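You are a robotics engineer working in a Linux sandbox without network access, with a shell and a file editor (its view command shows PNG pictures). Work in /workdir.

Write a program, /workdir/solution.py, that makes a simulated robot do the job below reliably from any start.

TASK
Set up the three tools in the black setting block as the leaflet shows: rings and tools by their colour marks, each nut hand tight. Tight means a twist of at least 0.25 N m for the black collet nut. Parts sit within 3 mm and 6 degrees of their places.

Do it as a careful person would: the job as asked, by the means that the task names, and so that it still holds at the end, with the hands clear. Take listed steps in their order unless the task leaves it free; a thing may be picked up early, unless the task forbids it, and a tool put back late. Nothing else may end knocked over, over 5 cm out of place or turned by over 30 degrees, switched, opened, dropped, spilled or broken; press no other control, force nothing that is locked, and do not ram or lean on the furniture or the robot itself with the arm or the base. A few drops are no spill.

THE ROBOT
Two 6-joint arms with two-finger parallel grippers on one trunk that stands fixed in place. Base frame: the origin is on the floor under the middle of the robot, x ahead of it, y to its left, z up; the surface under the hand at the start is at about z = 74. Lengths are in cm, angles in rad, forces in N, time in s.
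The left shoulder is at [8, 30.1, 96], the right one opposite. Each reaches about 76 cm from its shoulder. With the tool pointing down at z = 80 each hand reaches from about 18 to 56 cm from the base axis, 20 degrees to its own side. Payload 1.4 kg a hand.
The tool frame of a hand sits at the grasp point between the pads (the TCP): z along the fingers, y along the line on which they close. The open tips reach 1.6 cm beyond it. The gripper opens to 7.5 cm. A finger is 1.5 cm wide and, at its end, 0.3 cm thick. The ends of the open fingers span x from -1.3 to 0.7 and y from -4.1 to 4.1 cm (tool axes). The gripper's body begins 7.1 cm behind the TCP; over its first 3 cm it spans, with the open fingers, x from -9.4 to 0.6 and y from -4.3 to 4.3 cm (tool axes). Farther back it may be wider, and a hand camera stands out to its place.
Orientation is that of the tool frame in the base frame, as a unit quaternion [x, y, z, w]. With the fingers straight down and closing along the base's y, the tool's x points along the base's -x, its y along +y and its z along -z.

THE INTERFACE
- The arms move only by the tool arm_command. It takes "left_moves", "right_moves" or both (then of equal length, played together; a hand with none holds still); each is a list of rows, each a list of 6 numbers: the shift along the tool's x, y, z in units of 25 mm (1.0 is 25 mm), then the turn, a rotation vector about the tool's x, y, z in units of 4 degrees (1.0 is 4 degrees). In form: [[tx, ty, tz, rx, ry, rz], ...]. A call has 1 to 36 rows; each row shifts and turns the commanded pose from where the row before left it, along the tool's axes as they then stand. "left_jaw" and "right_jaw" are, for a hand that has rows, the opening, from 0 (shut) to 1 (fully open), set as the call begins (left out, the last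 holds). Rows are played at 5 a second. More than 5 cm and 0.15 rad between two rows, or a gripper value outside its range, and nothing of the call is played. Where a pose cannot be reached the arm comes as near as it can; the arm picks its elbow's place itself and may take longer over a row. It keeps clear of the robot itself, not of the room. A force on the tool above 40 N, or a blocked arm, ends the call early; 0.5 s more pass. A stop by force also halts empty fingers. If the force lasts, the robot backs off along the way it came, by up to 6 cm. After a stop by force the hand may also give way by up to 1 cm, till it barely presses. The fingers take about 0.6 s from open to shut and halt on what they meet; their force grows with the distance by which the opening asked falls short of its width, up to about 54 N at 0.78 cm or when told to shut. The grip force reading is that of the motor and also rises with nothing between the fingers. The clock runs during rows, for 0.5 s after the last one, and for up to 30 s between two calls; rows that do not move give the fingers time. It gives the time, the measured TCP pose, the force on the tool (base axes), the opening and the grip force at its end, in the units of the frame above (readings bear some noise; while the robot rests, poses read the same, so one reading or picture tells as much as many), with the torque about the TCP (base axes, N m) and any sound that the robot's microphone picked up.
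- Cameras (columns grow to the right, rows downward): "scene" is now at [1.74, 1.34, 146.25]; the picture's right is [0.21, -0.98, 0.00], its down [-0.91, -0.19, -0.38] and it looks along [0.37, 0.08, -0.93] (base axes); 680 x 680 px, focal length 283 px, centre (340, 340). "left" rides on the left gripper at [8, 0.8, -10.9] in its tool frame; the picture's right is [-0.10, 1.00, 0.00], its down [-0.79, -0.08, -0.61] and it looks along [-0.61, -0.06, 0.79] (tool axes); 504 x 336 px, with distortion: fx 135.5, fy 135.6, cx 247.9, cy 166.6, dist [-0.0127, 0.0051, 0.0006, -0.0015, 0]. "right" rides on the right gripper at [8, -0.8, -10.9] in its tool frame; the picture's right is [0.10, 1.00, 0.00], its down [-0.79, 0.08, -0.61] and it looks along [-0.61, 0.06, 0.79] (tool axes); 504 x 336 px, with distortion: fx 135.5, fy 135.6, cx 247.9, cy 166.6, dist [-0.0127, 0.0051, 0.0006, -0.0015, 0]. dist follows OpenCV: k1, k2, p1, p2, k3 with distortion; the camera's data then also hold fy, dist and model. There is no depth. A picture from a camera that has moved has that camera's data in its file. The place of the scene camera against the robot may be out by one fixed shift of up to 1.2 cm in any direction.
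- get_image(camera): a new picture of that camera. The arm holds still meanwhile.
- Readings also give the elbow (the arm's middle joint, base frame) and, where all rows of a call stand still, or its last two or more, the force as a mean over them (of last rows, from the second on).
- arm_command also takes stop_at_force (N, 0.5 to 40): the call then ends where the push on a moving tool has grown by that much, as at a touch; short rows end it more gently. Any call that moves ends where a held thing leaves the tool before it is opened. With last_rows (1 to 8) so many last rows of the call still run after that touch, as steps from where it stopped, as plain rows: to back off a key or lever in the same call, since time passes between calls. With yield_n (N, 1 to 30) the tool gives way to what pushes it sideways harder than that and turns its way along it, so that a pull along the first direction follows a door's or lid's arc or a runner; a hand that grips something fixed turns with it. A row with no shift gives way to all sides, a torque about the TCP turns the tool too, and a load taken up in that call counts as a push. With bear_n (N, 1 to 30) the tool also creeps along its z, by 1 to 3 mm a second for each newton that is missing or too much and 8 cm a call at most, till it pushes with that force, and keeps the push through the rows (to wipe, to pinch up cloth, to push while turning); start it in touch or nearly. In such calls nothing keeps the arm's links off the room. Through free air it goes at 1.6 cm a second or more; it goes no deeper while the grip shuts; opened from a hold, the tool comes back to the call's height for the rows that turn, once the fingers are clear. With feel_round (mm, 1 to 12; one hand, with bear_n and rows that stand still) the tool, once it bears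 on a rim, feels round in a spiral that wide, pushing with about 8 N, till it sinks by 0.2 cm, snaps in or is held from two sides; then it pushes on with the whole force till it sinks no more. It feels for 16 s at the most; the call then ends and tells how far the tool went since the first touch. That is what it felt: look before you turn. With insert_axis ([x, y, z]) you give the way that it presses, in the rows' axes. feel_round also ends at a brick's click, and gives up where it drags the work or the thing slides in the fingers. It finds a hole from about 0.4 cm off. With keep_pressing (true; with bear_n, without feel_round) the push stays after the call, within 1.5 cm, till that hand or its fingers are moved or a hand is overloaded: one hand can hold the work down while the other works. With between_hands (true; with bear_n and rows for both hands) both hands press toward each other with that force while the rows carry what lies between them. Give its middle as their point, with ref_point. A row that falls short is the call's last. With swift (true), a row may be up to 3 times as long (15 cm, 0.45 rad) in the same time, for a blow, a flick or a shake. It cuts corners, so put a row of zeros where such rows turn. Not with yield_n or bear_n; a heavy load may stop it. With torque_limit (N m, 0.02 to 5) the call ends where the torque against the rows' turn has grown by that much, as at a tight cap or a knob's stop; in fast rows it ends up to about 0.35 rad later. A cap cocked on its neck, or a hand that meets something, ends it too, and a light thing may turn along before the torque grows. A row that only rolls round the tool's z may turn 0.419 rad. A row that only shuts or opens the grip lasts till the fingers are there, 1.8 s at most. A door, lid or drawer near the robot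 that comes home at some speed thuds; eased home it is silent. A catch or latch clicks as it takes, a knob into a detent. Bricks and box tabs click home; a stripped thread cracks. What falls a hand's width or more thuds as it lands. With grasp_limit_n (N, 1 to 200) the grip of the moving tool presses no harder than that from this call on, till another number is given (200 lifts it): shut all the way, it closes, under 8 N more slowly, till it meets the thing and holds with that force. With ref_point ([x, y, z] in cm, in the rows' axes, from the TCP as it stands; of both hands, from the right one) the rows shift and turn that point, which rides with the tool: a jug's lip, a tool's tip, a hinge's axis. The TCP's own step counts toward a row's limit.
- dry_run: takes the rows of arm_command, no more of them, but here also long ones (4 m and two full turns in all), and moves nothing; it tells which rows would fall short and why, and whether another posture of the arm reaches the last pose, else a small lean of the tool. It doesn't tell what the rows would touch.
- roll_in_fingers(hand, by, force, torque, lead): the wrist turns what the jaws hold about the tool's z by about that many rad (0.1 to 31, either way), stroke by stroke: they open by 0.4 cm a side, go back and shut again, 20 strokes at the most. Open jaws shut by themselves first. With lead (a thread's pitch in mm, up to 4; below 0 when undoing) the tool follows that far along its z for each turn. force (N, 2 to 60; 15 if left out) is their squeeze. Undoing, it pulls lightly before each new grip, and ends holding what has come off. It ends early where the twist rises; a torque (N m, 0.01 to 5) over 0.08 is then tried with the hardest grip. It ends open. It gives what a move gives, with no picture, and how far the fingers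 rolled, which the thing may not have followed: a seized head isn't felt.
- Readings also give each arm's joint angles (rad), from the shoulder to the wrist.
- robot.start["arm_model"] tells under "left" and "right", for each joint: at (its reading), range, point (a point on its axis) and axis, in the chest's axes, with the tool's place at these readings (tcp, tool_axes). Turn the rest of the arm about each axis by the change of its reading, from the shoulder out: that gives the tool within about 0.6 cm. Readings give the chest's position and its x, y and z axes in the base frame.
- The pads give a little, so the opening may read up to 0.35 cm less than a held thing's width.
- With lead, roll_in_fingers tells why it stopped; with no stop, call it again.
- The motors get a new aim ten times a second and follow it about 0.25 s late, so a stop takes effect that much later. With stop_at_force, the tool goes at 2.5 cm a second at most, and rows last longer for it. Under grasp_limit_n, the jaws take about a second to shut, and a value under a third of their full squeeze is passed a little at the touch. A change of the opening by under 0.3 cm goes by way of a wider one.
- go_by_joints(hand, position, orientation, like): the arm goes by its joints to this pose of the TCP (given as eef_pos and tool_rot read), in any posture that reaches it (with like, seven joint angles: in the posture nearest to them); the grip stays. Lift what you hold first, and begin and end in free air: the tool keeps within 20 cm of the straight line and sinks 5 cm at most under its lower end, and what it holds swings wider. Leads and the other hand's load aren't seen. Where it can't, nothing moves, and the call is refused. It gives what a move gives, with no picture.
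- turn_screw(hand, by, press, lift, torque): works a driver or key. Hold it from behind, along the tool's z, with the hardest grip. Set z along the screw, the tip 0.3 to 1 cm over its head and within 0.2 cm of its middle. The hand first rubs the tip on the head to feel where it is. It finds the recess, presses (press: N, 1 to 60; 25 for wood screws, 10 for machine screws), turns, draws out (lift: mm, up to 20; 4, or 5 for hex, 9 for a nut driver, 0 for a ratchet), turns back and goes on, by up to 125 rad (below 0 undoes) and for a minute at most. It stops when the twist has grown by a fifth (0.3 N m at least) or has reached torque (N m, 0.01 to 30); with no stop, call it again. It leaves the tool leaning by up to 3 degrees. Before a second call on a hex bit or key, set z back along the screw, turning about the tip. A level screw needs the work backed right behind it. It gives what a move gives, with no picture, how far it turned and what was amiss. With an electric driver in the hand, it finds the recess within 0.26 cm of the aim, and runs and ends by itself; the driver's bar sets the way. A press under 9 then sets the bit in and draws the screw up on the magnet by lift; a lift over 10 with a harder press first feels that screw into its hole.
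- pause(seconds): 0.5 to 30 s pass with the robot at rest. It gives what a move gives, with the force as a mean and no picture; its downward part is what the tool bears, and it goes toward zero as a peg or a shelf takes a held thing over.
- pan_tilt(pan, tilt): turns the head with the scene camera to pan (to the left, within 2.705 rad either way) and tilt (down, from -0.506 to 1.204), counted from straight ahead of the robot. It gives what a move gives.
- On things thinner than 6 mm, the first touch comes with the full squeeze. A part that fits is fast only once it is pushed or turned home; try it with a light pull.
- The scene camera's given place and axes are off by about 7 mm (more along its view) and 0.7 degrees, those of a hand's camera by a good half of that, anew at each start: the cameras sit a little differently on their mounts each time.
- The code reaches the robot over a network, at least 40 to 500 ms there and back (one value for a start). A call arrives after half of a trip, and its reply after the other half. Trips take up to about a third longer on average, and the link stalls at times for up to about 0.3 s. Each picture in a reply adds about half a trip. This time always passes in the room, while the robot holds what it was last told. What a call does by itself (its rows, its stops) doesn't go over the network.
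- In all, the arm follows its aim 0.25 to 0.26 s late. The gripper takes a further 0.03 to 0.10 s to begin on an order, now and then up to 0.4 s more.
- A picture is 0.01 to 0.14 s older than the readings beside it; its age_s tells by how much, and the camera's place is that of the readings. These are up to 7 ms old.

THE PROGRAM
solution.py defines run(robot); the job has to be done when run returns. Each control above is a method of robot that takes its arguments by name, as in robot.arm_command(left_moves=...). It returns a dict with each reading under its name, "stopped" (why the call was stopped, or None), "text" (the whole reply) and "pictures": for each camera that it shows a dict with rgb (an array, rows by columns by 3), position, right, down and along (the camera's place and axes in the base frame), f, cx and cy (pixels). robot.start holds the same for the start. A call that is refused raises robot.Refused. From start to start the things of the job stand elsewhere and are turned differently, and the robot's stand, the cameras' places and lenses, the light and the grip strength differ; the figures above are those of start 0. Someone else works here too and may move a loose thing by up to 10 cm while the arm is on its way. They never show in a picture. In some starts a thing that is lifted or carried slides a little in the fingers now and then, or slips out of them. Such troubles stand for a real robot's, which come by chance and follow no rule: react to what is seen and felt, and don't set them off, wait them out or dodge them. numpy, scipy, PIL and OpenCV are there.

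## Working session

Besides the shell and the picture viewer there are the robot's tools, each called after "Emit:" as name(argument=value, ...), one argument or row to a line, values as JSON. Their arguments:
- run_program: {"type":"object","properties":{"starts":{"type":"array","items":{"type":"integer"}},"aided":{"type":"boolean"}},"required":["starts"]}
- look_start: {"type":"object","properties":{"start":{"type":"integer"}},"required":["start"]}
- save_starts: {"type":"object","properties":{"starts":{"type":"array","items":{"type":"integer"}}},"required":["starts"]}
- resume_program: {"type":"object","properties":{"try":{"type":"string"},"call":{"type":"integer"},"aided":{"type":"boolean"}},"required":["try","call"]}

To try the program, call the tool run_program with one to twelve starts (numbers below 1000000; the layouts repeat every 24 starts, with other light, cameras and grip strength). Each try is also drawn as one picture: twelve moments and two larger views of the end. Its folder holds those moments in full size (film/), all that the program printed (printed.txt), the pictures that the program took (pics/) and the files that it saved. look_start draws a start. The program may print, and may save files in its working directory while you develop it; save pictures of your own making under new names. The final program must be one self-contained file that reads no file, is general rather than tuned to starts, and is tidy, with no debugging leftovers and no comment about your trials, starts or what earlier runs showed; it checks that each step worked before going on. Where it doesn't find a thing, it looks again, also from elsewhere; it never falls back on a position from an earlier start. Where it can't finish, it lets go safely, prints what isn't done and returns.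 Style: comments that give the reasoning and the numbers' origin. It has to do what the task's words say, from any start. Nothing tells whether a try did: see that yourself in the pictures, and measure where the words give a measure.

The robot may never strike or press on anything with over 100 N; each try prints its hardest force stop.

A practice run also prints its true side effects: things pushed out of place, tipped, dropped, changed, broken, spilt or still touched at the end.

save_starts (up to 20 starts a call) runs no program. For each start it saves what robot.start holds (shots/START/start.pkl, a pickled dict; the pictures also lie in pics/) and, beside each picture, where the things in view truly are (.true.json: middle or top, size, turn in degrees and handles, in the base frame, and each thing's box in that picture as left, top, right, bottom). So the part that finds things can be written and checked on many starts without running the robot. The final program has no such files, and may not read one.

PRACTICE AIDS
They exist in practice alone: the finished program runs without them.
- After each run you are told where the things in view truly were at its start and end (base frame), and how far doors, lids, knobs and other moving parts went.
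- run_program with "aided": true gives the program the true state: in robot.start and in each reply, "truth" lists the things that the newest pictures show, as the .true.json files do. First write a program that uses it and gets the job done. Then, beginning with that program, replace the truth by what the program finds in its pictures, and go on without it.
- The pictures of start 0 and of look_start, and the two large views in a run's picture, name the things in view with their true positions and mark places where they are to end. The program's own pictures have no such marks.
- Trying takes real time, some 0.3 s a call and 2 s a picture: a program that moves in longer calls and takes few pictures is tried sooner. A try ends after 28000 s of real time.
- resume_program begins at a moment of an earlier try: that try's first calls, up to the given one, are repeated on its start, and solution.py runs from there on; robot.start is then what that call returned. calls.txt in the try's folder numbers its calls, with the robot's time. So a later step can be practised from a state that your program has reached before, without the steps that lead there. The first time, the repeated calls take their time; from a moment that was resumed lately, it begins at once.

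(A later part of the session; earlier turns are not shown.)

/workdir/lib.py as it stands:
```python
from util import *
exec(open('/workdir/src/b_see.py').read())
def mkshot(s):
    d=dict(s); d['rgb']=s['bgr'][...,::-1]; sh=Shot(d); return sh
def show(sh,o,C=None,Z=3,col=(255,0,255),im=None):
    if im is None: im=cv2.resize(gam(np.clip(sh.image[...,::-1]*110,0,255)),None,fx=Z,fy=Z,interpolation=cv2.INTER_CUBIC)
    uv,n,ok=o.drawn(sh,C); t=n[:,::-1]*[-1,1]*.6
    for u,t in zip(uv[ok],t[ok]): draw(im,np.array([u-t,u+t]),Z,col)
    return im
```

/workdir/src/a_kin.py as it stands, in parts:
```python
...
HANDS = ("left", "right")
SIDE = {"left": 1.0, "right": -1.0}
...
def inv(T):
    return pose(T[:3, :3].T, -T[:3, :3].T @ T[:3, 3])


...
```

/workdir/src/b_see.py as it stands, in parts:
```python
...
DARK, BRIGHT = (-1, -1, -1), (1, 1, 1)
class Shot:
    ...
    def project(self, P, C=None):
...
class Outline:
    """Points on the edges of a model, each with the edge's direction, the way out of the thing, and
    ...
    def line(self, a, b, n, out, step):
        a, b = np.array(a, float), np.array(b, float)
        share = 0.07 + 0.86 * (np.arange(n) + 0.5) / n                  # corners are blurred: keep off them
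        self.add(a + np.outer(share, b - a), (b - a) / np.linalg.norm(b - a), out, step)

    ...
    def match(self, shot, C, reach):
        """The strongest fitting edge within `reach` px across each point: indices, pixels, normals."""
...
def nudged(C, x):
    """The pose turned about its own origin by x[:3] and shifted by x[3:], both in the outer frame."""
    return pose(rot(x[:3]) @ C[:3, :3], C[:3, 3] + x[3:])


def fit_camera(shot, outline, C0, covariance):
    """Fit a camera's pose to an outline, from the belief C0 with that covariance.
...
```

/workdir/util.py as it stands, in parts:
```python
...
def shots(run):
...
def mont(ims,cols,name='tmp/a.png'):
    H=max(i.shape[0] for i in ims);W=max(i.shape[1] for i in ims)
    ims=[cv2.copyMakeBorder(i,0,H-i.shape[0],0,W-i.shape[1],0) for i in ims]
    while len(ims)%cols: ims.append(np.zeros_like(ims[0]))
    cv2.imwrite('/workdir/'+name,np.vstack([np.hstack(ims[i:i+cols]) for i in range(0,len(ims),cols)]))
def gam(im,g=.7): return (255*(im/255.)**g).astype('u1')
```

Emit:
run_program(
  starts=[24,25,26,27,28,29,30,31,32,33,34,35],
)

```text
start 24: the program ran to its end; ended at 25 s after 29 calls; force stops 0; side effects: none; picture: runs/008_start24/film.png
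truly, at the start (base frame, cm): bare collet chuck middle [42.0, 32.3, 78.9], turned -50.0 degrees; red marker ring middle [31.3, 35.5, 74.7], turned -123.0 degrees; spring collet middle [36.8, -23.3, 75.7], turned 47.0 degrees; twist drill middle [55.4, -18.7, 80.2], turned 14.0 degrees; bare collet chuck middle [51.8, 51.2, 78.9], turned 7.0 degrees; yellow marker ring middle [31.7, 27.6, 74.7], turned 179.0 degrees; spring collet middle [38.1, 13.9, 75.7], turned -164.0 degrees; countersink middle [35.5, 21.4, 78.3], turned 43.0 degrees; bare collet chuck middle [40.9, 57.2, 78.9], turned -52.0 degrees; green marker ring middle [50.8, 38.6, 74.7], turned 73.0 degrees; spring collet middle [67.2, -23.4, 75.7], turned -154.0 degrees; edge finder middle [54.1, -13.4, 80.1], turned 14.0 degrees; black collet nut middle [33.1, 5.4, 75.2], turned -90.0 degrees; black collet nut middle [28.8, -1.7, 75.2], turned -47.0 degrees; black collet nut middle [37.1, -8.1, 75.2], turned 96.0 degrees; collet stand middle [45.9, -9.1, 74.8], turned -90.0 degrees
truly, at the end (base frame, cm): bare collet chuck middle [42.0, 32.3, 78.9], turned -50.0 degrees; red marker ring middle [31.3, 35.5, 74.7], turned -123.0 degrees; spring collet middle [36.8, -23.3, 75.7], turned 47.0 degrees; twist drill middle [55.4, -18.7, 80.2], turned 14.0 degrees; yellow marker ring middle [31.7, 27.6, 74.7], turned 179.0 degrees; spring collet middle [38.1, 13.9, 75.7], turned -164.0 degrees; countersink middle [35.5, 21.4, 78.3], turned 43.0 degrees; bare collet chuck middle [40.9, 57.2, 78.9], turned -52.0 degrees; spring collet middle [67.2, -23.4, 75.7], turned -154.0 degrees; edge finder middle [54.1, -13.4, 80.1], turned 14.0 degrees; black collet nut middle [33.1, 5.4, 75.2], turned -90.0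 degrees; black collet nut middle [28.8, -1.7, 75.2], turned -47.0 degrees; black collet nut middle [37.1, -8.1, 75.2], turned 96.0 degrees; white box left front ear middle [56.0, -55.2, 74.1], turned to -0.0 degrees (shut 90.0, open 0.0); white box inner wall middle [44.9, -49.8, 74.1], turned to 0.0 degrees (shut 90.0, open 0.0); white box wall top middle [44.9, -52.5, 74.1], turned to -0.0 degrees (shut 90.0, open 0.0)
truly, parts that move: white box inner wall turns from 90 (shut) to 0 (open) degrees: 0 at the start, 0 to 0 on the way, 0 at the end; white box right front ear turns from 90 (shut) to 0 (open) degrees: -0 at the start, -0 to -0 on the way, -0 at the end; white box left front ear turns from 90 (shut) to 0 (open) degrees: -0 at the start, -0 to -0 on the way, -0 at the end; white box wall top turns from 90 (shut) to 0 (open) degrees: -0 at the start, -0 to -0 on the way, -0 at the end

start 25: the program ran to its end; ended at 34 s after 29 calls; force stops 0; side effects: none; picture: runs/008_start25/film.png
truly, at the start (base frame, cm): bare collet chuck middle [31.2, 24.5, 78.9], turned -33.0 degrees; red marker ring middle [32.7, 39.5, 74.7], turned 14.0 degrees; spring collet middle [37.2, 4.7, 75.7], turned -105.0 degrees; twist drill middle [53.0, -17.2, 80.2], turned -7.0 degrees; bare collet chuck middle [67.1, 46.1, 78.9], turned -127.0 degrees; yellow marker ring middle [41.4, 27.0, 74.7], turned 166.0 degrees; spring collet middle [38.0, 16.4, 75.7], turned -100.0 degrees; countersink middle [61.7, -14.0, 78.3], turned -157.0 degrees; bare collet chuck middle [51.0, 47.1, 78.9], turned -48.0 degrees; green marker ring middle [41.0, 54.1, 74.7], turned 175.0 degrees; spring collet middle [29.4, 14.6, 75.7], turned 29.0 degrees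; edge finder middle [53.6, -11.8, 80.1], turned -7.0 degrees; black collet nut middle [31.4, 6.3, 75.2], turned 15.0 degrees; black collet nut middle [36.7, -8.7, 75.2], turned 21.0 degrees; black collet nut middle [39.4, -20.1, 75.2], turned 65.0 degrees; brass bush middle [33.9, -39.1, 75.0], turned -90.0 degrees
truly, at the end (base frame, cm): bare collet chuck middle [31.2, 24.5, 78.9], turned -33.0 degrees; spring collet middle [37.2, 4.7, 75.7], turned -105.0 degrees; twist drill middle [53.0, -17.2, 80.2], turned -7.0 degrees; bare collet chuck middle [67.1, 46.1, 78.9], turned -127.0 degrees; yellow marker ring middle [41.4, 27.0, 74.7], turned 166.0 degrees; spring collet middle [38.0, 16.4, 75.7], turned -100.0 degrees; countersink middle [61.7, -14.0, 78.3], turned -157.0 degrees; green marker ring middle [41.0, 54.1, 74.7], turned 175.0 degrees; spring collet middle [29.4, 14.6, 75.7], turned 29.0 degrees; edge finder middle [53.6, -11.8, 80.1], turned -7.0 degrees; black collet nut middle [31.4, 6.3, 75.2], turned 15.0 degrees; black collet nut middle [36.7, -8.7, 75.2], turned 21.0 degrees; black collet nut middle [39.4, -20.1, 75.2], turned 65.0 degrees; tool setting leaflet middle [69.0, 14.9, 87.3], turned -88.0 degrees; white box left front ear middle [56.0, -55.2, 74.1], turned to -0.0 degrees (shut 90.0, open 0.0); white box inner wall middle [44.9, -49.8, 74.1], turned to 0.0 degrees (shut 90.0, open 0.0)
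truly, parts that move: white box inner wall turns from 90 (shut) to 0 (open) degrees: 0 at the start, 0 to 0 on the way, 0 at the end; white box right front ear turns from 90 (shut) to 0 (open) degrees: -0 at the start, -0 to -0 on the way, -0 at the end; white box left front ear turns from 90 (shut) to 0 (open) degrees: -0 at the start, -0 to -0 on the way, -0 at the end

start 26: the program ran to its end; ended at 33 s after 29 calls; force stops 0; side effects: none; picture: runs/008_start26/film.png
truly, at the start (base frame, cm): bare collet chuck middle [57.0, -1.7, 78.9], turned -174.0 degrees; red marker ring middle [39.6, 13.4, 74.7], turned -121.0 degrees; spring collet middle [60.8, -50.3, 75.7], turned -31.0 degrees; twist drill middle [55.4, -41.3, 80.2], turned 15.0 degrees; bare collet chuck middle [45.1, 25.2, 78.9], turned 163.0 degrees; yellow marker ring middle [34.1, 2.0, 74.7], turned -64.0 degrees; spring collet middle [37.5, -51.7, 75.7], turned 14.0 degrees; countersink middle [30.9, -14.4, 78.3], turned -118.0 degrees; bare collet chuck middle [66.6, 27.4, 78.9], turned 4.0 degrees; green marker ring middle [31.1, 22.1, 74.7], turned -1.0 degrees; spring collet middle [36.2, -45.5, 75.7], turned 128.0 degrees; edge finder middle [54.0, -36.0, 80.1], turned 15.0 degrees; black collet nut middle [41.4, -8.9, 75.2], turned 176.0 degrees; black collet nut middle [30.3, -33.6, 75.2], turned -176.0 degrees; black collet nut middle [37.9, -38.1, 75.2], turned -95.0 degrees; square flange middle [37.9, -60.1, 74.8], turned -95.0 degrees
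truly, at the end (base frame, cm): bare collet chuck middle [57.0, -1.7, 78.9], turned -174.0 degrees; red marker ring middle [39.6, 13.4, 74.7], turned -121.0 degrees; spring collet middle [60.8, -50.3, 75.7], turned -31.0 degrees; twist drill middle [55.4, -41.3, 80.2], turned 15.0 degrees; bare collet chuck middle [45.1, 25.2, 78.9], turned 163.0 degrees; yellow marker ring middle [34.1, 2.0, 74.7], turned -64.0 degrees; spring collet middle [37.5, -51.7, 75.7], turned 14.0 degrees; countersink middle [30.9, -14.4, 78.3], turned -118.0 degrees; bare collet chuck middle [66.6, 27.4, 78.9], turned 4.0 degrees; green marker ring middle [31.1, 22.1, 74.7], turned -1.0 degrees; spring collet middle [36.2, -45.5, 75.7], turned 128.0 degrees; edge finder middle [54.0, -36.0, 80.1], turned 15.0 degrees; black collet nut middle [41.4, -8.9, 75.2], turned 176.0 degrees; black collet nut middle [30.3, -33.6, 75.2], turned -176.0 degrees; black collet nut middle [37.9, -38.1, 75.2], turned -95.0 degrees; slot nut middle [47.4, -60.1, 75.0], turned -82.0 degrees

start 27: the program ran to its end; ended at 32 s after 29 calls; force stops 0; side effects: none; picture: runs/008_start27/film.png
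truly, at the start (base frame, cm): bare collet chuck middle [46.1, 25.1, 78.9], turned -158.0 degrees; red marker ring middle [49.3, 15.4, 74.7], turned -140.0 degrees; spring collet middle [40.9, -35.3, 75.7], turned 145.0 degrees; twist drill middle [63.4, -40.4, 80.2], turned 8.0 degrees; bare collet chuck middle [57.6, 27.6, 78.9], turned -137.0 degrees; yellow marker ring middle [39.8, 3.1, 74.7], turned 66.0 degrees; spring collet middle [56.2, -34.0, 75.7], turned -93.0 degrees; countersink middle [49.1, -49.5, 78.3], turned 107.0 degrees; bare collet chuck middle [43.7, -13.4, 78.9], turned 166.0 degrees; green marker ring middle [35.8, 22.3, 74.7], turned 131.0 degrees; spring collet middle [62.8, -22.1, 75.7], turned 143.0 degrees; edge finder middle [62.6, -35.0, 80.1], turned 8.0 degrees; black collet nut middle [35.3, -8.6, 75.2], turned 53.0 degrees; black collet nut middle [34.0, -19.7, 75.2], turned 19.0 degrees; black collet nut middle [41.2, -25.7, 75.2], turned -120.0 degrees; aluminium gripper finger middle [38.9, 40.9, 77.1], turned -90.0 degrees
truly, at the end (base frame, cm): bare collet chuck middle [46.1, 25.1, 78.9], turned -158.0 degrees; red marker ring middle [49.3, 15.4, 74.7], turned -140.0 degrees; spring collet middle [40.9, -35.3, 75.7], turned 145.0 degrees; twist drill middle [63.4, -40.4, 80.2], turned 8.0 degrees; bare collet chuck middle [57.6, 27.6, 78.9], turned -137.0 degrees; yellow marker ring middle [39.8, 3.1, 74.7], turned 66.0 degrees; spring collet middle [56.2, -34.0, 75.7], turned -93.0 degrees; countersink middle [49.1, -49.5, 78.3], turned 107.0 degrees; bare collet chuck middle [43.7, -13.4, 78.9], turned 166.0 degrees; green marker ring middle [35.8, 22.3, 74.7], turned 131.0 degrees; spring collet middle [62.8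, -22.1, 75.7], turned 143.0 degrees; edge finder middle [62.6, -35.0, 80.1], turned 8.0 degrees; black collet nut middle [35.3, -8.6, 75.2], turned 53.0 degrees; black collet nut middle [34.0, -19.7, 75.2], turned 19.0 degrees; black collet nut middle [41.2, -25.7, 75.2], turned -120.0 degrees; slot nut middle [52.4, -55.1, 75.0], turned -82.0 degrees

start 28: the program ran to its end; ended at 24 s after 29 calls; force stops 0; side effects: none; picture: runs/008_start28/film.png
truly, at the start (base frame, cm): bare collet chuck middle [41.2, 22.7, 78.9], turned 8.0 degrees; red marker ring middle [32.3, 19.1, 74.7], turned -178.0 degrees; spring collet middle [42.2, -32.3, 75.7], turned 82.0 degrees; twist drill middle [53.0, -21.2, 80.2], turned -1.0 degrees; bare collet chuck middle [56.5, 18.1, 78.9], turned -157.0 degrees; yellow marker ring middle [41.6, 6.0, 74.7], turned 172.0 degrees; spring collet middle [61.2, -26.9, 75.7], turned 133.0 degrees; countersink middle [67.0, -20.8, 78.3], turned -164.0 degrees; bare collet chuck middle [47.8, 31.4, 78.9], turned -147.0 degrees; green marker ring middle [33.7, 32.1, 74.7], turned 54.0 degrees; spring collet middle [32.6, -5.4, 75.7], turned 74.0 degrees; edge finder middle [53.1, -15.7, 80.1], turned -1.0 degrees; black collet nut middle [39.0, -4.1, 75.2], turned -116.0 degrees; black collet nut middle [38.4, -11.7, 75.2], turned -42.0 degrees; black collet nut middle [36.2, -20.1, 75.2], turned 165.0 degrees; brass bush middle [33.9, -49.1, 75.0], turned -90.0 degrees
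truly, at the end (base frame, cm): bare collet chuck middle [41.2, 22.7, 78.9], turned 8.0 degrees; red marker ring middle [32.3, 19.1, 74.7], turned -178.0 degrees; spring collet middle [42.2, -32.3, 75.7], turned 82.0 degrees; twist drill middle [53.0, -21.2, 80.2], turned -1.0 degrees; bare collet chuck middle [56.5, 18.1, 78.9], turned -157.0 degrees; yellow marker ring middle [41.6, 6.0, 74.7], turned 172.0 degrees; spring collet middle [61.2, -26.9, 75.7], turned 133.0 degrees; countersink middle [67.0, -20.8, 78.3], turned -164.0 degrees; bare collet chuck middle [47.8, 31.4, 78.9], turned -147.0 degrees; green marker ring middle [33.7, 32.1, 74.7], turned 54.0 degrees; spring collet middle [32.6, -5.4, 75.7], turned 74.0 degrees; edge finder middle [53.1, -15.7, 80.1], turned -1.0 degrees; black collet nut middle [39.0, -4.1, 75.2], turned -116.0 degrees; black collet nut middle [38.4, -11.7, 75.2], turned -42.0 degrees; black collet nut middle [36.2, -20.1, 75.2], turned 165.0 degrees; red shoe middle [51.9, -49.1, 74.9], turned -84.0 degrees

start 29: the program ran to its end; ended at 32 s after 29 calls; force stops 0; side effects: none; picture: runs/008_start29/film.png
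truly, at the start (base frame, cm): bare collet chuck middle [55.5, 40.3, 78.9], turned 40.0 degrees; red marker ring middle [45.3, 24.9, 74.7], turned 39.0 degrees; spring collet middle [54.1, -28.9, 75.7], turned 60.0 degrees; twist drill middle [64.3, -27.2, 80.2], turned 0.0 degrees; bare collet chuck middle [35.7, 20.2, 78.9], turned -176.0 degrees; yellow marker ring middle [45.7, 7.2, 74.7], turned 37.0 degrees; spring collet middle [44.5, -16.1, 75.7], turned -130.0 degrees; countersink middle [61.0, 7.4, 78.3], turned 158.0 degrees; bare collet chuck middle [56.1, 27.5, 78.9], turned -115.0 degrees; green marker ring middle [41.5, 36.4, 74.7], turned 2.0 degrees; spring collet middle [43.7, -36.5, 75.7], turned -160.0 degrees; edge finder middle [64.3, -21.7, 80.1], turned 0.0 degrees; black collet nut middle [36.4, 2.8, 75.2], turned -102.0 degrees; black collet nut middle [44.9, -0.6, 75.2], turned -180.0 degrees; black collet nut middle [40.8, -25.9, 75.2], turned -125.0 degrees; square flange middle [42.9, -45.1, 74.8], turned -95.0 degrees
truly, at the end (base frame, cm): bare collet chuck middle [55.5, 40.3, 78.9], turned 40.0 degrees; red marker ring middle [45.3, 24.9, 74.7], turned 39.0 degrees; spring collet middle [54.1, -28.9, 75.7], turned 60.0 degrees; twist drill middle [64.3, -27.2, 80.2], turned 0.0 degrees; bare collet chuck middle [35.7, 20.2, 78.9], turned -176.0 degrees; yellow marker ring middle [45.7, 7.2, 74.7], turned 37.0 degrees; spring collet middle [44.5, -16.1, 75.7], turned -130.0 degrees; countersink middle [61.0, 7.4, 78.3], turned 158.0 degrees; bare collet chuck middle [56.1, 27.5, 78.9], turned -115.0 degrees; green marker ring middle [41.5, 36.4, 74.7], turned 2.0 degrees; spring collet middle [43.7, -36.5, 75.7], turned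 -160.0 degrees; edge finder middle [64.3, -21.7, 80.1], turned 0.0 degrees; black collet nut middle [36.4, 2.8, 75.2], turned -102.0 degrees; black collet nut middle [44.9, -0.6, 75.2], turned -180.0 degrees; black collet nut middle [40.8, -25.9, 75.2], turned -125.0 degrees; slot nut middle [52.4, -45.1, 75.0], turned -82.0 degrees

start 30: the program ran to its end; ended at 31 s after 29 calls; force stops 0; side effects: none; picture: runs/008_start30/film.png
truly, at the start (base frame, cm): bare collet chuck middle [35.7, 23.3, 78.9], turned 113.0 degrees; red marker ring middle [38.4, 34.0, 74.7], turned 17.0 degrees; spring collet middle [40.3, 11.8, 75.7], turned 161.0 degrees; twist drill middle [62.5, -16.6, 80.2], turned -3.0 degrees; bare collet chuck middle [64.7, 51.0, 78.9], turned 75.0 degrees; yellow marker ring middle [46.1, 22.6, 74.7], turned -20.0 degrees; spring collet middle [30.8, -16.7, 75.7], turned -33.0 degrees; countersink middle [35.8, -22.1, 78.3], turned 152.0 degrees; bare collet chuck middle [52.2, 33.5, 78.9], turned 105.0 degrees; green marker ring middle [40.8, 45.0, 74.7], turned -12.0 degrees; spring collet middle [33.4, 3.7, 75.7], turned -25.0 degrees; edge finder middle [62.8, -11.1, 80.1], turned -3.0 degrees; black collet nut middle [41.0, -1.3, 75.2], turned 42.0 degrees; black collet nut middle [41.8, -11.5, 75.2], turned 175.0 degrees; black collet nut middle [43.1, -24.1, 75.2], turned 61.0 degrees; brass bush middle [38.9, -44.1, 75.0], turned -90.0 degrees
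truly, at the end (base frame, cm): bare collet chuck middle [35.7, 23.3, 78.9], turned 113.0 degrees; red marker ring middle [38.4, 34.0, 74.7], turned 17.0 degrees; spring collet middle [40.3, 11.8, 75.7], turned 161.0 degrees; twist drill middle [62.5, -16.6, 80.2], turned -3.0 degrees; bare collet chuck middle [64.7, 51.0, 78.9], turned 75.0 degrees; yellow marker ring middle [46.1, 22.6, 74.7], turned -20.0 degrees; spring collet middle [30.8, -16.7, 75.7], turned -33.0 degrees; countersink middle [35.8, -22.1, 78.3], turned 152.0 degrees; bare collet chuck middle [52.2, 33.5, 78.9], turned 105.0 degrees; spring collet middle [33.4, 3.7, 75.7], turned -25.0 degrees; edge finder middle [62.8, -11.1, 80.1], turned -3.0 degrees; black collet nut middle [41.0, -1.3, 75.2], turned 42.0 degrees; black collet nut middle [41.8, -11.5, 75.2], turned 175.0 degrees; black collet nut middle [43.1, -24.1, 75.2], turned 61.0 degrees; spacer middle [47.9, -44.1, 74.8], turned -90.0 degrees; red shoe middle [56.9, -44.1, 74.9], turned -84.0 degrees

start 31: the program ran to its end; ended at 23 s after 29 calls; force stops 0; side effects: none; picture: runs/008_start31/film.png
truly, at the start (base frame, cm): bare collet chuck middle [56.2, 30.4, 78.9], turned -19.0 degrees; red marker ring middle [40.2, 25.2, 74.7], turned 62.0 degrees; spring collet middle [47.4, 5.6, 75.7], turned 158.0 degrees; twist drill middle [66.8, -32.5, 80.2], turned -22.0 degrees; bare collet chuck middle [69.8, 31.2, 78.9], turned 155.0 degrees; yellow marker ring middle [51.8, 17.7, 74.7], turned -19.0 degrees; spring collet middle [56.3, -38.9, 75.7], turned -148.0 degrees; countersink middle [48.1, -29.2, 78.3], turned -152.0 degrees; bare collet chuck middle [74.6, 42.4, 78.9], turned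 179.0 degrees; green marker ring middle [43.5, 41.4, 74.7], turned -60.0 degrees; spring collet middle [47.7, -7.3, 75.7], turned 178.0 degrees; edge finder middle [68.8, -27.4, 80.1], turned -22.0 degrees; black collet nut middle [40.1, 7.6, 75.2], turned -170.0 degrees; black collet nut middle [41.7, -6.2, 75.2], turned -160.0 degrees; black collet nut middle [44.9, -22.5, 75.2], turned 49.0 degrees; aluminium gripper finger middle [43.9, 50.9, 77.1], turned -90.0 degrees
truly, at the end (base frame, cm): bare collet chuck middle [56.2, 30.4, 78.9], turned -19.0 degrees; red marker ring middle [40.2, 25.2, 74.7], turned 62.0 degrees; spring collet middle [47.4, 5.6, 75.7], turned 158.0 degrees; twist drill middle [66.8, -32.5, 80.2], turned -22.0 degrees; bare collet chuck middle [69.8, 31.2, 78.9], turned 155.0 degrees; yellow marker ring middle [51.8, 17.7, 74.7], turned -19.0 degrees; spring collet middle [56.3, -38.9, 75.7], turned -148.0 degrees; countersink middle [48.1, -29.2, 78.3], turned -152.0 degrees; bare collet chuck middle [74.6, 42.4, 78.9], turned 179.0 degrees; spring collet middle [47.7, -7.3, 75.7], turned 178.0 degrees; edge finder middle [68.8, -27.4, 80.1], turned -22.0 degrees; black collet nut middle [40.1, 7.6, 75.2], turned -170.0 degrees; black collet nut middle [41.7, -6.2, 75.2], turned -160.0 degrees; black collet nut middle [44.9, -22.5, 75.2], turned 49.0 degrees; spacer middle [52.9, -54.1, 74.8], turned -90.0 degrees; square flange middle [47.9, -45.1, 74.8], turned -95.0 degrees

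start 32: the program ran to its end; ended at 22 s after 29 calls; force stops 0; side effects: none; picture: runs/008_start32/film.png
truly, at the start (base frame, cm): bare collet chuck middle [66.2, 23.0, 78.9], turned 58.0 degrees; red marker ring middle [49.5, 8.6, 74.7], turned -23.0 degrees; spring collet middle [50.9, -36.8, 75.7], turned -6.0 degrees; twist drill middle [57.4, -44.3, 80.2], turned -8.0 degrees; bare collet chuck middle [34.8, -13.0, 78.9], turned -15.0 degrees; yellow marker ring middle [37.5, -0.5, 74.7], turned 2.0 degrees; spring collet middle [40.4, -39.7, 75.7], turned 19.0 degrees; countersink middle [48.8, -53.6, 78.3], turned -171.0 degrees; bare collet chuck middle [57.5, 33.1, 78.9], turned -170.0 degrees; green marker ring middle [40.4, 19.5, 74.7], turned -92.0 degrees; spring collet middle [51.7, -44.2, 75.7], turned -169.0 degrees; edge finder middle [58.2, -38.8, 80.1], turned -8.0 degrees; black collet nut middle [42.1, -25.4, 75.2], turned -16.0 degrees; black collet nut middle [34.0, -21.8, 75.2], turned 28.0 degrees; black collet nut middle [31.4, -44.5, 75.2], turned -155.0 degrees; square flange middle [37.9, -60.1, 74.8], turned -95.0 degrees
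truly, at the end (base frame, cm): bare collet chuck middle [66.2, 23.0, 78.9], turned 58.0 degrees; red marker ring middle [49.5, 8.6, 74.7], turned -23.0 degrees; spring collet middle [50.9, -36.8, 75.7], turned -6.0 degrees; twist drill middle [57.4, -44.3, 80.2], turned -8.0 degrees; bare collet chuck middle [34.8, -13.0, 78.9], turned -15.0 degrees; yellow marker ring middle [37.5, -0.5, 74.7], turned 2.0 degrees; spring collet middle [40.4, -39.7, 75.7], turned 19.0 degrees; countersink middle [48.8, -53.6, 78.3], turned -171.0 degrees; bare collet chuck middle [57.5, 33.1, 78.9], turned -170.0 degrees; green marker ring middle [40.4, 19.5, 74.7], turned -92.0 degrees; spring collet middle [51.7, -44.2, 75.7], turned -169.0 degrees; edge finder middle [58.2, -38.8, 80.1], turned -8.0 degrees; black collet nut middle [42.1, -25.4, 75.2], turned -16.0 degrees; black collet nut middle [34.0, -21.8, 75.2], turned 28.0 degrees; black collet nut middle [31.4, -44.5, 75.2], turned -155.0 degrees; tool setting leaflet middle [67.4, -4.3, 87.3], turned -94.0 degrees

start 33: the program ran to its end; ended at 31 s after 29 calls; force stops 0; side effects: none; picture: runs/008_start33/film.png
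truly, at the start (base frame, cm): bare collet chuck middle [55.3, 18.4, 78.9], turned -155.0 degrees; red marker ring middle [37.0, 9.6, 74.7], turned 8.0 degrees; spring collet middle [70.5, -44.3, 75.7], turned 81.0 degrees; twist drill middle [57.6, -49.7, 80.2], turned -8.0 degrees; bare collet chuck middle [35.9, -13.8, 78.9], turned -130.0 degrees; yellow marker ring middle [37.0, -5.0, 74.7], turned 95.0 degrees; spring collet middle [45.2, -25.8, 75.7], turned -145.0 degrees; countersink middle [61.6, -15.0, 78.3], turned -88.0 degrees; bare collet chuck middle [58.2, 9.0, 78.9], turned -103.0 degrees; green marker ring middle [45.5, 8.6, 74.7], turned 138.0 degrees; spring collet middle [37.1, -48.1, 75.7], turned -31.0 degrees; edge finder middle [58.3, -44.2, 80.1], turned -8.0 degrees; black collet nut middle [38.4, -27.9, 75.2], turned 142.0 degrees; black collet nut middle [36.1, -39.1, 75.2], turned -50.0 degrees; black collet nut middle [43.4, -40.4, 75.2], turned 156.0 degrees; square flange middle [42.9, -65.1, 74.8], turned -95.0 degrees
truly, at the end (base frame, cm): bare collet chuck middle [55.3, 18.4, 78.9], turned -155.0 degrees; red marker ring middle [37.0, 9.6, 74.7], turned 8.0 degrees; spring collet middle [70.5, -44.3, 75.7], turned 81.0 degrees; twist drill middle [57.6, -49.7, 80.2], turned -8.0 degrees; bare collet chuck middle [35.9, -13.8, 78.9], turned -130.0 degrees; yellow marker ring middle [37.0, -5.0, 74.7], turned 95.0 degrees; spring collet middle [45.2, -25.8, 75.7], turned -145.0 degrees; countersink middle [61.6, -15.0, 78.3], turned -88.0 degrees; bare collet chuck middle [58.2, 9.0, 78.9], turned -103.0 degrees; green marker ring middle [45.5, 8.6, 74.7], turned 138.0 degrees; spring collet middle [37.1, -48.1, 75.7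], turned -31.0 degrees; edge finder middle [58.3, -44.2, 80.1], turned -8.0 degrees; black collet nut middle [38.4, -27.9, 75.2], turned 142.0 degrees; black collet nut middle [36.1, -39.1, 75.2], turned -50.0 degrees; black collet nut middle [43.4, -40.4, 75.2], turned 156.0 degrees; collet stand middle [50.9, -44.1, 74.8], turned -90.0 degrees

start 34: the program ran to its end; ended at 29 s after 29 calls; force stops 0; side effects: none; picture: runs/008_start34/film.png
truly, at the start (base frame, cm): bare collet chuck middle [57.7, 14.3, 78.9], turned -62.0 degrees; red marker ring middle [40.3, 17.9, 74.7], turned -166.0 degrees; spring collet middle [43.8, -41.3, 75.7], turned -39.0 degrees; twist drill middle [57.7, -34.5, 80.2], turned 18.0 degrees; bare collet chuck middle [60.5, 35.4, 78.9], turned 73.0 degrees; yellow marker ring middle [38.7, 1.1, 74.7], turned -111.0 degrees; spring collet middle [29.9, -4.5, 75.7], turned 115.0 degrees; countersink middle [59.5, 1.5, 78.3], turned 169.0 degrees; bare collet chuck middle [36.9, 37.4, 78.9], turned -60.0 degrees; green marker ring middle [52.5, 29.0, 74.7], turned -83.0 degrees; spring collet middle [42.1, -16.8, 75.7], turned 176.0 degrees; edge finder middle [56.0, -29.2, 80.1], turned 18.0 degrees; black collet nut middle [37.7, -8.4, 75.2], turned 1.0 degrees; black collet nut middle [33.3, -17.4, 75.2], turned -136.0 degrees; black collet nut middle [33.6, -34.8, 75.2], turned 3.0 degrees; collet stand middle [45.9, -29.1, 74.8], turned -90.0 degrees
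truly, at the end (base frame, cm): bare collet chuck middle [57.7, 14.3, 78.9], turned -62.0 degrees; red marker ring middle [40.3, 17.9, 74.7], turned -166.0 degrees; spring collet middle [43.8, -41.3, 75.7], turned -39.0 degrees; twist drill middle [57.7, -34.5, 80.2], turned 18.0 degrees; bare collet chuck middle [60.5, 35.4, 78.9], turned 73.0 degrees; yellow marker ring middle [38.7, 1.1, 74.7], turned -111.0 degrees; spring collet middle [29.9, -4.5, 75.7], turned 115.0 degrees; countersink middle [59.5, 1.5, 78.3], turned 169.0 degrees; bare collet chuck middle [36.9, 37.4, 78.9], turned -60.0 degrees; green marker ring middle [52.5, 29.0, 74.7], turned -83.0 degrees; spring collet middle [42.1, -16.8, 75.7], turned 176.0 degrees; edge finder middle [56.0, -29.2, 80.1], turned 18.0 degrees; black collet nut middle [37.7, -8.4, 75.2], turned 1.0 degrees; black collet nut middle [33.3, -17.4, 75.2], turned -136.0 degrees; black collet nut middle [33.6, -34.8, 75.2], turned 3.0 degrees; slot nut middle [47.4, -50.1, 75.0], turned -82.0 degrees

start 35: the program ran to its end; ended at 26 s after 29 calls; force stops 0; side effects: none; picture: runs/008_start35/film.png
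truly, at the start (base frame, cm): bare collet chuck middle [57.7, 7.2, 78.9], turned -102.0 degrees; red marker ring middle [34.2, 14.9, 74.7], turned 77.0 degrees; spring collet middle [57.7, -50.1, 75.7], turned -122.0 degrees; twist drill middle [56.7, -29.9, 80.2], turned -11.0 degrees; bare collet chuck middle [44.0, 25.1, 78.9], turned 50.0 degrees; yellow marker ring middle [47.3, 13.8, 74.7], turned -158.0 degrees; spring collet middle [27.8, -18.9, 75.7], turned -54.0 degrees; countersink middle [40.3, -12.4, 78.3], turned -16.0 degrees; bare collet chuck middle [62.7, 20.9, 78.9], turned 42.0 degrees; green marker ring middle [32.2, 26.7, 74.7], turned 9.0 degrees; spring collet middle [39.0, -27.0, 75.7], turned 91.0 degrees; edge finder middle [57.8, -24.5, 80.1], turned -11.0 degrees; black collet nut middle [38.8, -18.8, 75.2], turned -152.0 degrees; black collet nut middle [33.8, -26.6, 75.2], turned 91.0 degrees; black collet nut middle [33.1, -43.6, 75.2], turned -103.0 degrees; square flange middle [37.9, -55.1, 74.8], turned -95.0 degrees
truly, at the end (base frame, cm): bare collet chuck middle [57.7, 7.2, 78.9], turned -102.0 degrees; red marker ring middle [34.2, 14.9, 74.7], turned 77.0 degrees; spring collet middle [57.7, -50.1, 75.7], turned -122.0 degrees; twist drill middle [56.7, -29.9, 80.2], turned -11.0 degrees; bare collet chuck middle [44.0, 25.1, 78.9], turned 50.0 degrees; yellow marker ring middle [47.3, 13.8, 74.7], turned -158.0 degrees; spring collet middle [27.8, -18.9, 75.7], turned -54.0 degrees; countersink middle [40.3, -12.4, 78.3], turned -16.0 degrees; bare collet chuck middle [62.7, 20.9, 78.9], turned 42.0 degrees; green marker ring middle [32.2, 26.7, 74.7], turned 9.0 degrees; spring collet middle [39.0, -27.0, 75.7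], turned 91.0 degrees; edge finder middle [57.8, -24.5, 80.1], turned -11.0 degrees; black collet nut middle [38.8, -18.8, 75.2], turned -152.0 degrees; black collet nut middle [33.8, -26.6, 75.2], turned 91.0 degrees; black collet nut middle [33.1, -43.6, 75.2], turned -103.0 degrees; slot nut middle [47.4, -55.1, 75.0], turned -82.0 degrees
```

```bash
cd /workdir; python3 -c "
from util import *
S=shots('008_start31')[3:]
ims=[gam(s['bgr']) for s in S]
ims[0]=ims[0][150:486,88:592]
mont([ims[i] for i in (0,1,4,7,9,11,13,15,17,8,10,12,14,16,18)],3)
"
```

```text
(no output)
```

View /workdir/tmp/a.png

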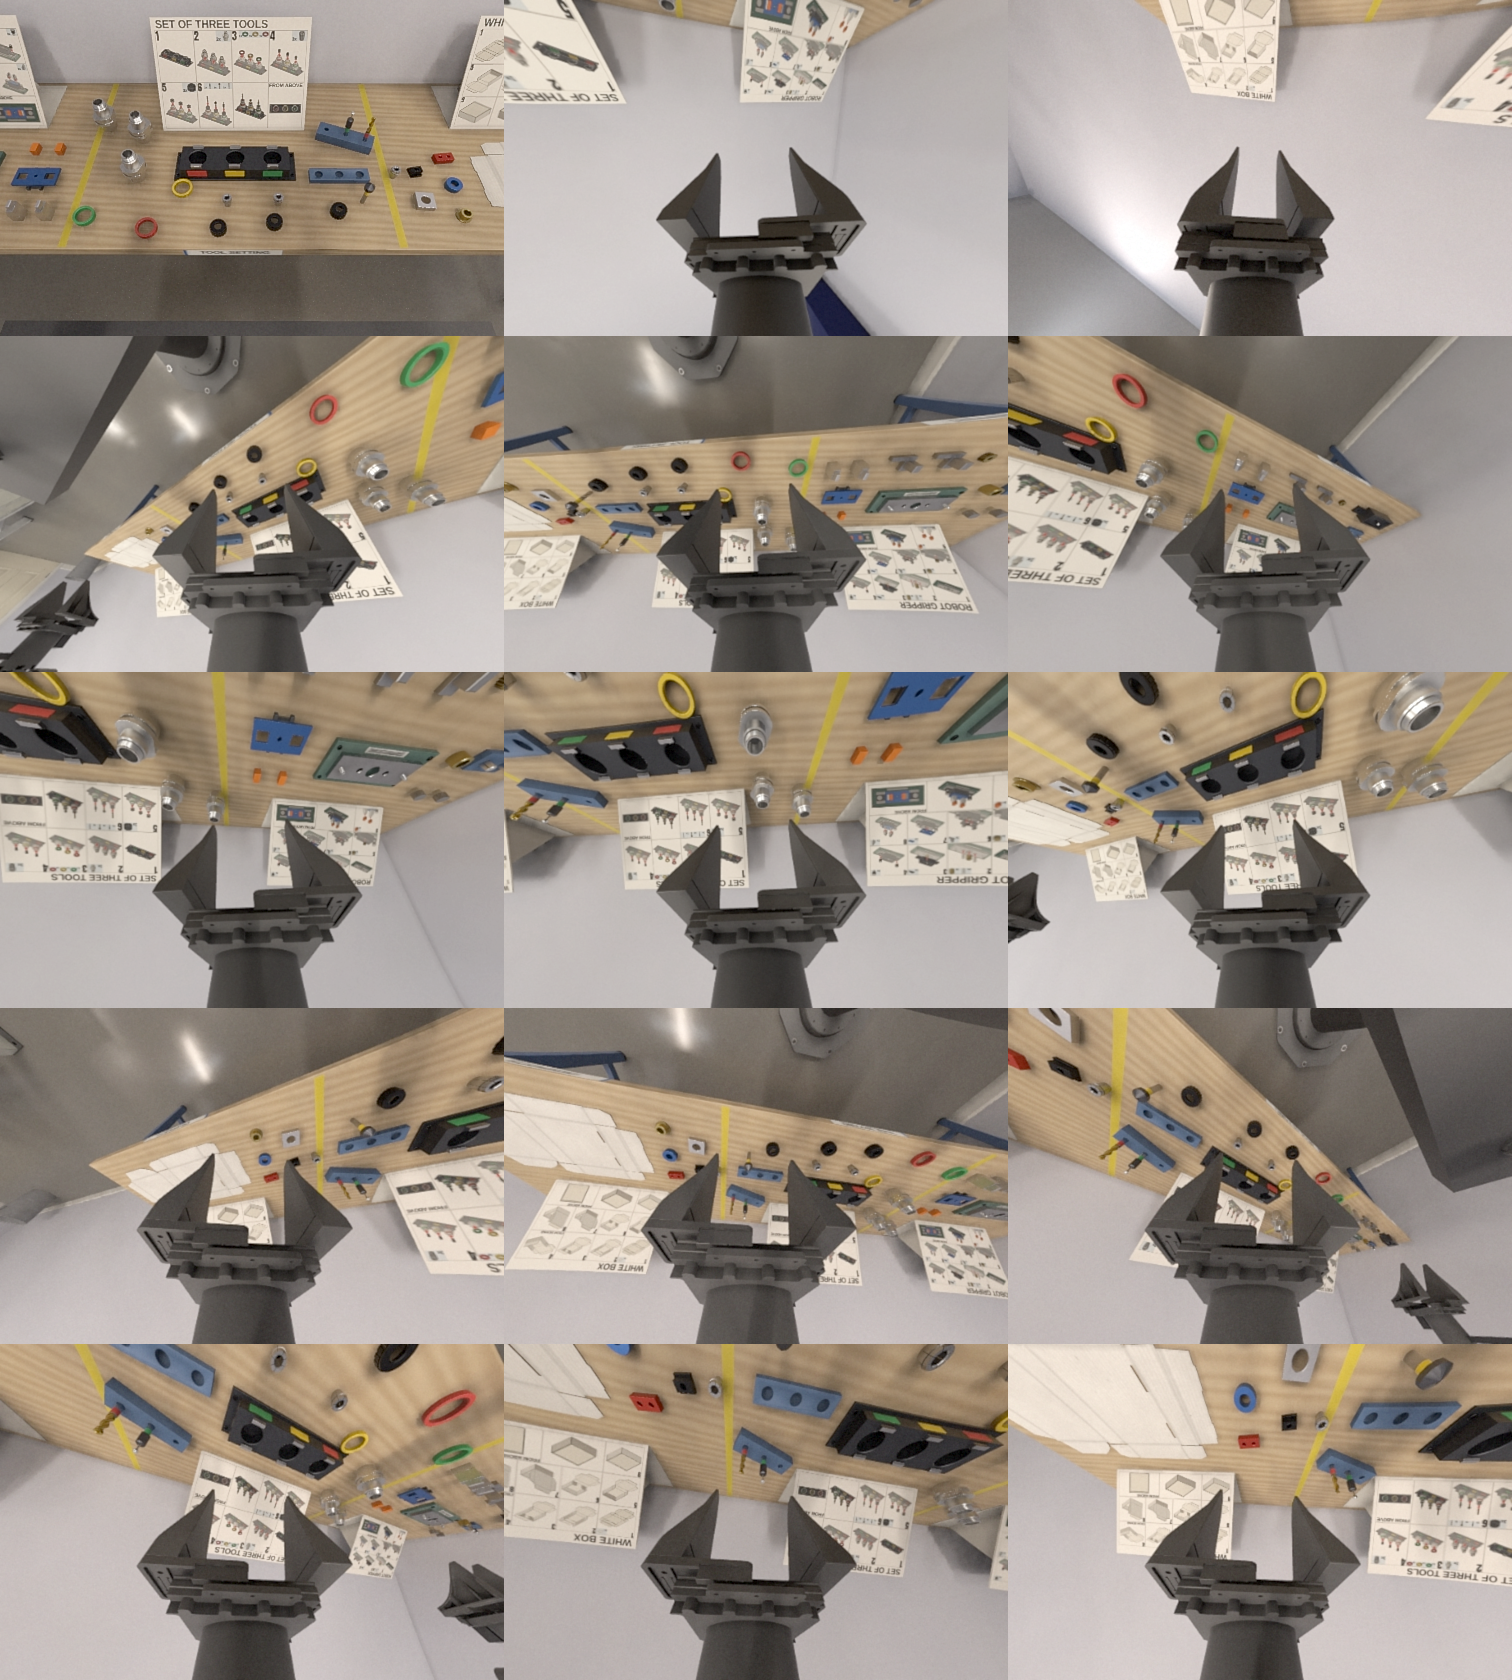

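```bash
cd /workdir; cat > fing.py <<'E'
from lib import *
from scipy.optimize import least_squares
# segments in the left tool's frame: (side, a, b, out, n); y from the finger's inner face, side 0 = fixed to the body
SEG=[(-1,(.65,.18,1.2),(.65,.5,-.5),(0,1,0),6),(-1,(.65,.65,-1.1),(.65,2.1,-4.8),(0,1,0),14),
     (1,(.65,.18,1.2),(.65,.5,-.5),(0,1,0),6),(1,(.65,.7,-1.1),(.65,1.9,-3.9),(0,1,0),10),
     (-1,(-1.2,0,.9),(-3.8,0,-2.6),(0,-1,0),14),(1,(-1.2,0,.9),(-3.8,0,-2.6),(0,-1,0),14),
     (0,(-3.75,2.8,-10),(-3.75,2.8,-13.5),(0,1,0),8),(0,(-3.75,-2.8,-10),(-3.75,-2.8,-13.5),(0,-1,0),8)]
E0=np.array([[s[1],s[2]] for s in SEG],float)
def outl(E,hand,op):
    o=Outline()
    for (s,_,_,out,n),(a,b) in zip(SEG,E):
        m=np.array([1,(s or 1)*SIDE[hand],1]); sh=np.array([0,abs(s)*op/2,0])
        o.line((a+sh)*m,(b+sh)*m,n,np.array(out)*m,DARK)
    return o
G=[]
for st in range(24,36):
    S=shots(f'008_start{st}')[4:10]
    for h in HANDS:
        L=[]
        for s in S:
            if s['cam']!=h: continue
            sh=mkshot(s); sh.image/=np.median(sh.image); sh.C=inv(s['T'])@s['C']; sh.op=s['last'][h+'_opening']; L.append(sh)
        G.append(dict(h=h,L=L,st=st))
print([sh.op for sh in G[0]['L']],G[0]['L'][0].C,G[1]['L'][0].C)
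cov=np.diag([.008]*3+[.45]*3)**2
for g in G: g['x']=fit_camera(g['L'][0],outl(E0,g['h'],7.5),g['L'][0].C,cov)[0]
E=E0.copy(); n0=E.size
for reach in (5,4,3,2,2,2):
    obs=[[outl(E,g['h'],sh.op).match(sh,nudged(sh.C,g['x']),reach) for sh in g['L'][:2+0]] for g in G]
    for it in range(2):
        n=n0+6*len(G); H=np.zeros((n,n)); gr=np.zeros(n); R=[]
        for k,(g,ob) in enumerate(zip(G,obs)):
            f=lambda E,x:np.concatenate([((sh.project(outl(E,g['h'],sh.op).P[i],nudged(sh.C,x))-uv)*nn).sum(1) for sh,(i,uv,nn) in zip(g['L'],ob)])
            r=f(E,g['x']); J=[(f(E+1e-4*e.reshape(E.shape),g['x'])-r)/1e-4 for e in np.eye(n0)]+[(f(E,g['x']+1e-5*e)-r)/1e-5 for e in np.eye(6)]
            J=np.array(J).T; w=1/(1+(r/(reach/4))**2)/.3**2; idx=np.r_[:n0,n0+6*k+np.arange(6)]
            H[np.ix_(idx,idx)]+=J.T@(J*w[:,None]); gr[idx]+=J.T@(w*r); R.append(r)
        sg=np.full(E.shape,.5); sg[4:6,:,1]=.05; sg[:4,:,0]=.15
        W=1/np.r_[sg.ravel(),np.tile([.005]*3+[.3]*3,len(G))]**2; x=np.r_[(E-E0).ravel(),np.concatenate([g['x'] for g in G])]
        x=x-np.linalg.solve(H+np.diag(W),gr+W*x); E=E0+x[:n0].reshape(E.shape)
        for k,g in enumerate(G): g['x']=x[n0+6*k:][:6]
    R=np.concatenate(R); print(reach,len(R),np.median(np.abs(R)),R.std())
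print(E.reshape(-1,6))
X=np.array([np.r_[np.degrees(g['x'][:3]),g['x'][3:]] for g in G]); print(X[::2].mean(0),X[1::2].mean(0),X.std(0)); print(X[:8])
pickle.dump((E,[(g['st'],g['h'],g['x']) for g in G]),open('tmp/fing.pkl','wb'))
mont([show(sh,outl(E,g['h'],sh.op),nudged(sh.C,g['x']),Z=3)[400:,400:1130] for g in G[2:4] for sh in g['L'][:2]],2)
E
time python3 fing.py
```

```text
[7.5, 4.09, 0.79] [[ -0.096  -0.789  -0.607   8.013]
 [  0.995  -0.076  -0.059   0.729]
 [  0.     -0.61    0.792 -10.827]
 [  0.      0.      0.      1.   ]] [[  0.099  -0.787  -0.609   7.927]
 [  0.995   0.078   0.06   -0.75 ]
 [  0.     -0.611   0.791 -10.958]
 [  0.      0.      0.      1.   ]]
5 3043 0.07296115385424162 0.13922409134016558
4 3105 0.060227292678955435 0.1261727168588763
3 3094 0.06093486939965849 0.13823572963081818
2 3034 0.05911800067136612 0.12795544757383648
2 3028 0.05604007073987159 0.1339462990526597
2 3047 0.056175698889318754 0.1307551258788923
[[  0.578   0.278   1.196   0.559   0.597  -0.509]
 [  0.594   0.625  -1.069   0.586   2.173  -4.729]
 [  0.558   0.314   1.223   0.566   0.613  -0.475]
 [  0.57    0.673  -1.064   0.573   1.829  -3.843]
 [ -1.175  -0.012   0.842  -3.732   0.12   -2.116]
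 [ -1.148   0.002   0.835  -3.64    0.14   -2.021]
 [ -3.701   2.648 -10.057  -3.758   2.719 -13.513]
 [ -3.759  -2.746 -10.091  -3.734  -2.746 -13.515]]
[ 0.03  -0.064  0.07   0.01  -0.111 -0.025] [ 0.004  0.091  0.077  0.184 -0.018 -0.004] [0.218 0.191 0.196 0.342 0.196 0.353]
[[-0.114 -0.099  0.001  0.336  0.026 -0.261]
 [ 0.035 -0.04  -0.014  0.181  0.26   0.292]
 [-0.014  0.145  0.258 -0.1    0.152  0.201]
 [-0.36   0.012  0.267  0.292  0.082  0.095]
 [ 0.005 -0.034 -0.072  0.745  0.172 -0.882]
 [ 0.108 -0.118 -0.009  0.352 -0.055 -0.284]
 [ 0.029 -0.248 -0.058 -0.035 -0.122 -0.068]
 [ 0.02   0.355  0.069  0.368 -0.278  0.027]]
real	0m16.572s
user	0m16.587s
sys	0m0.136s
```

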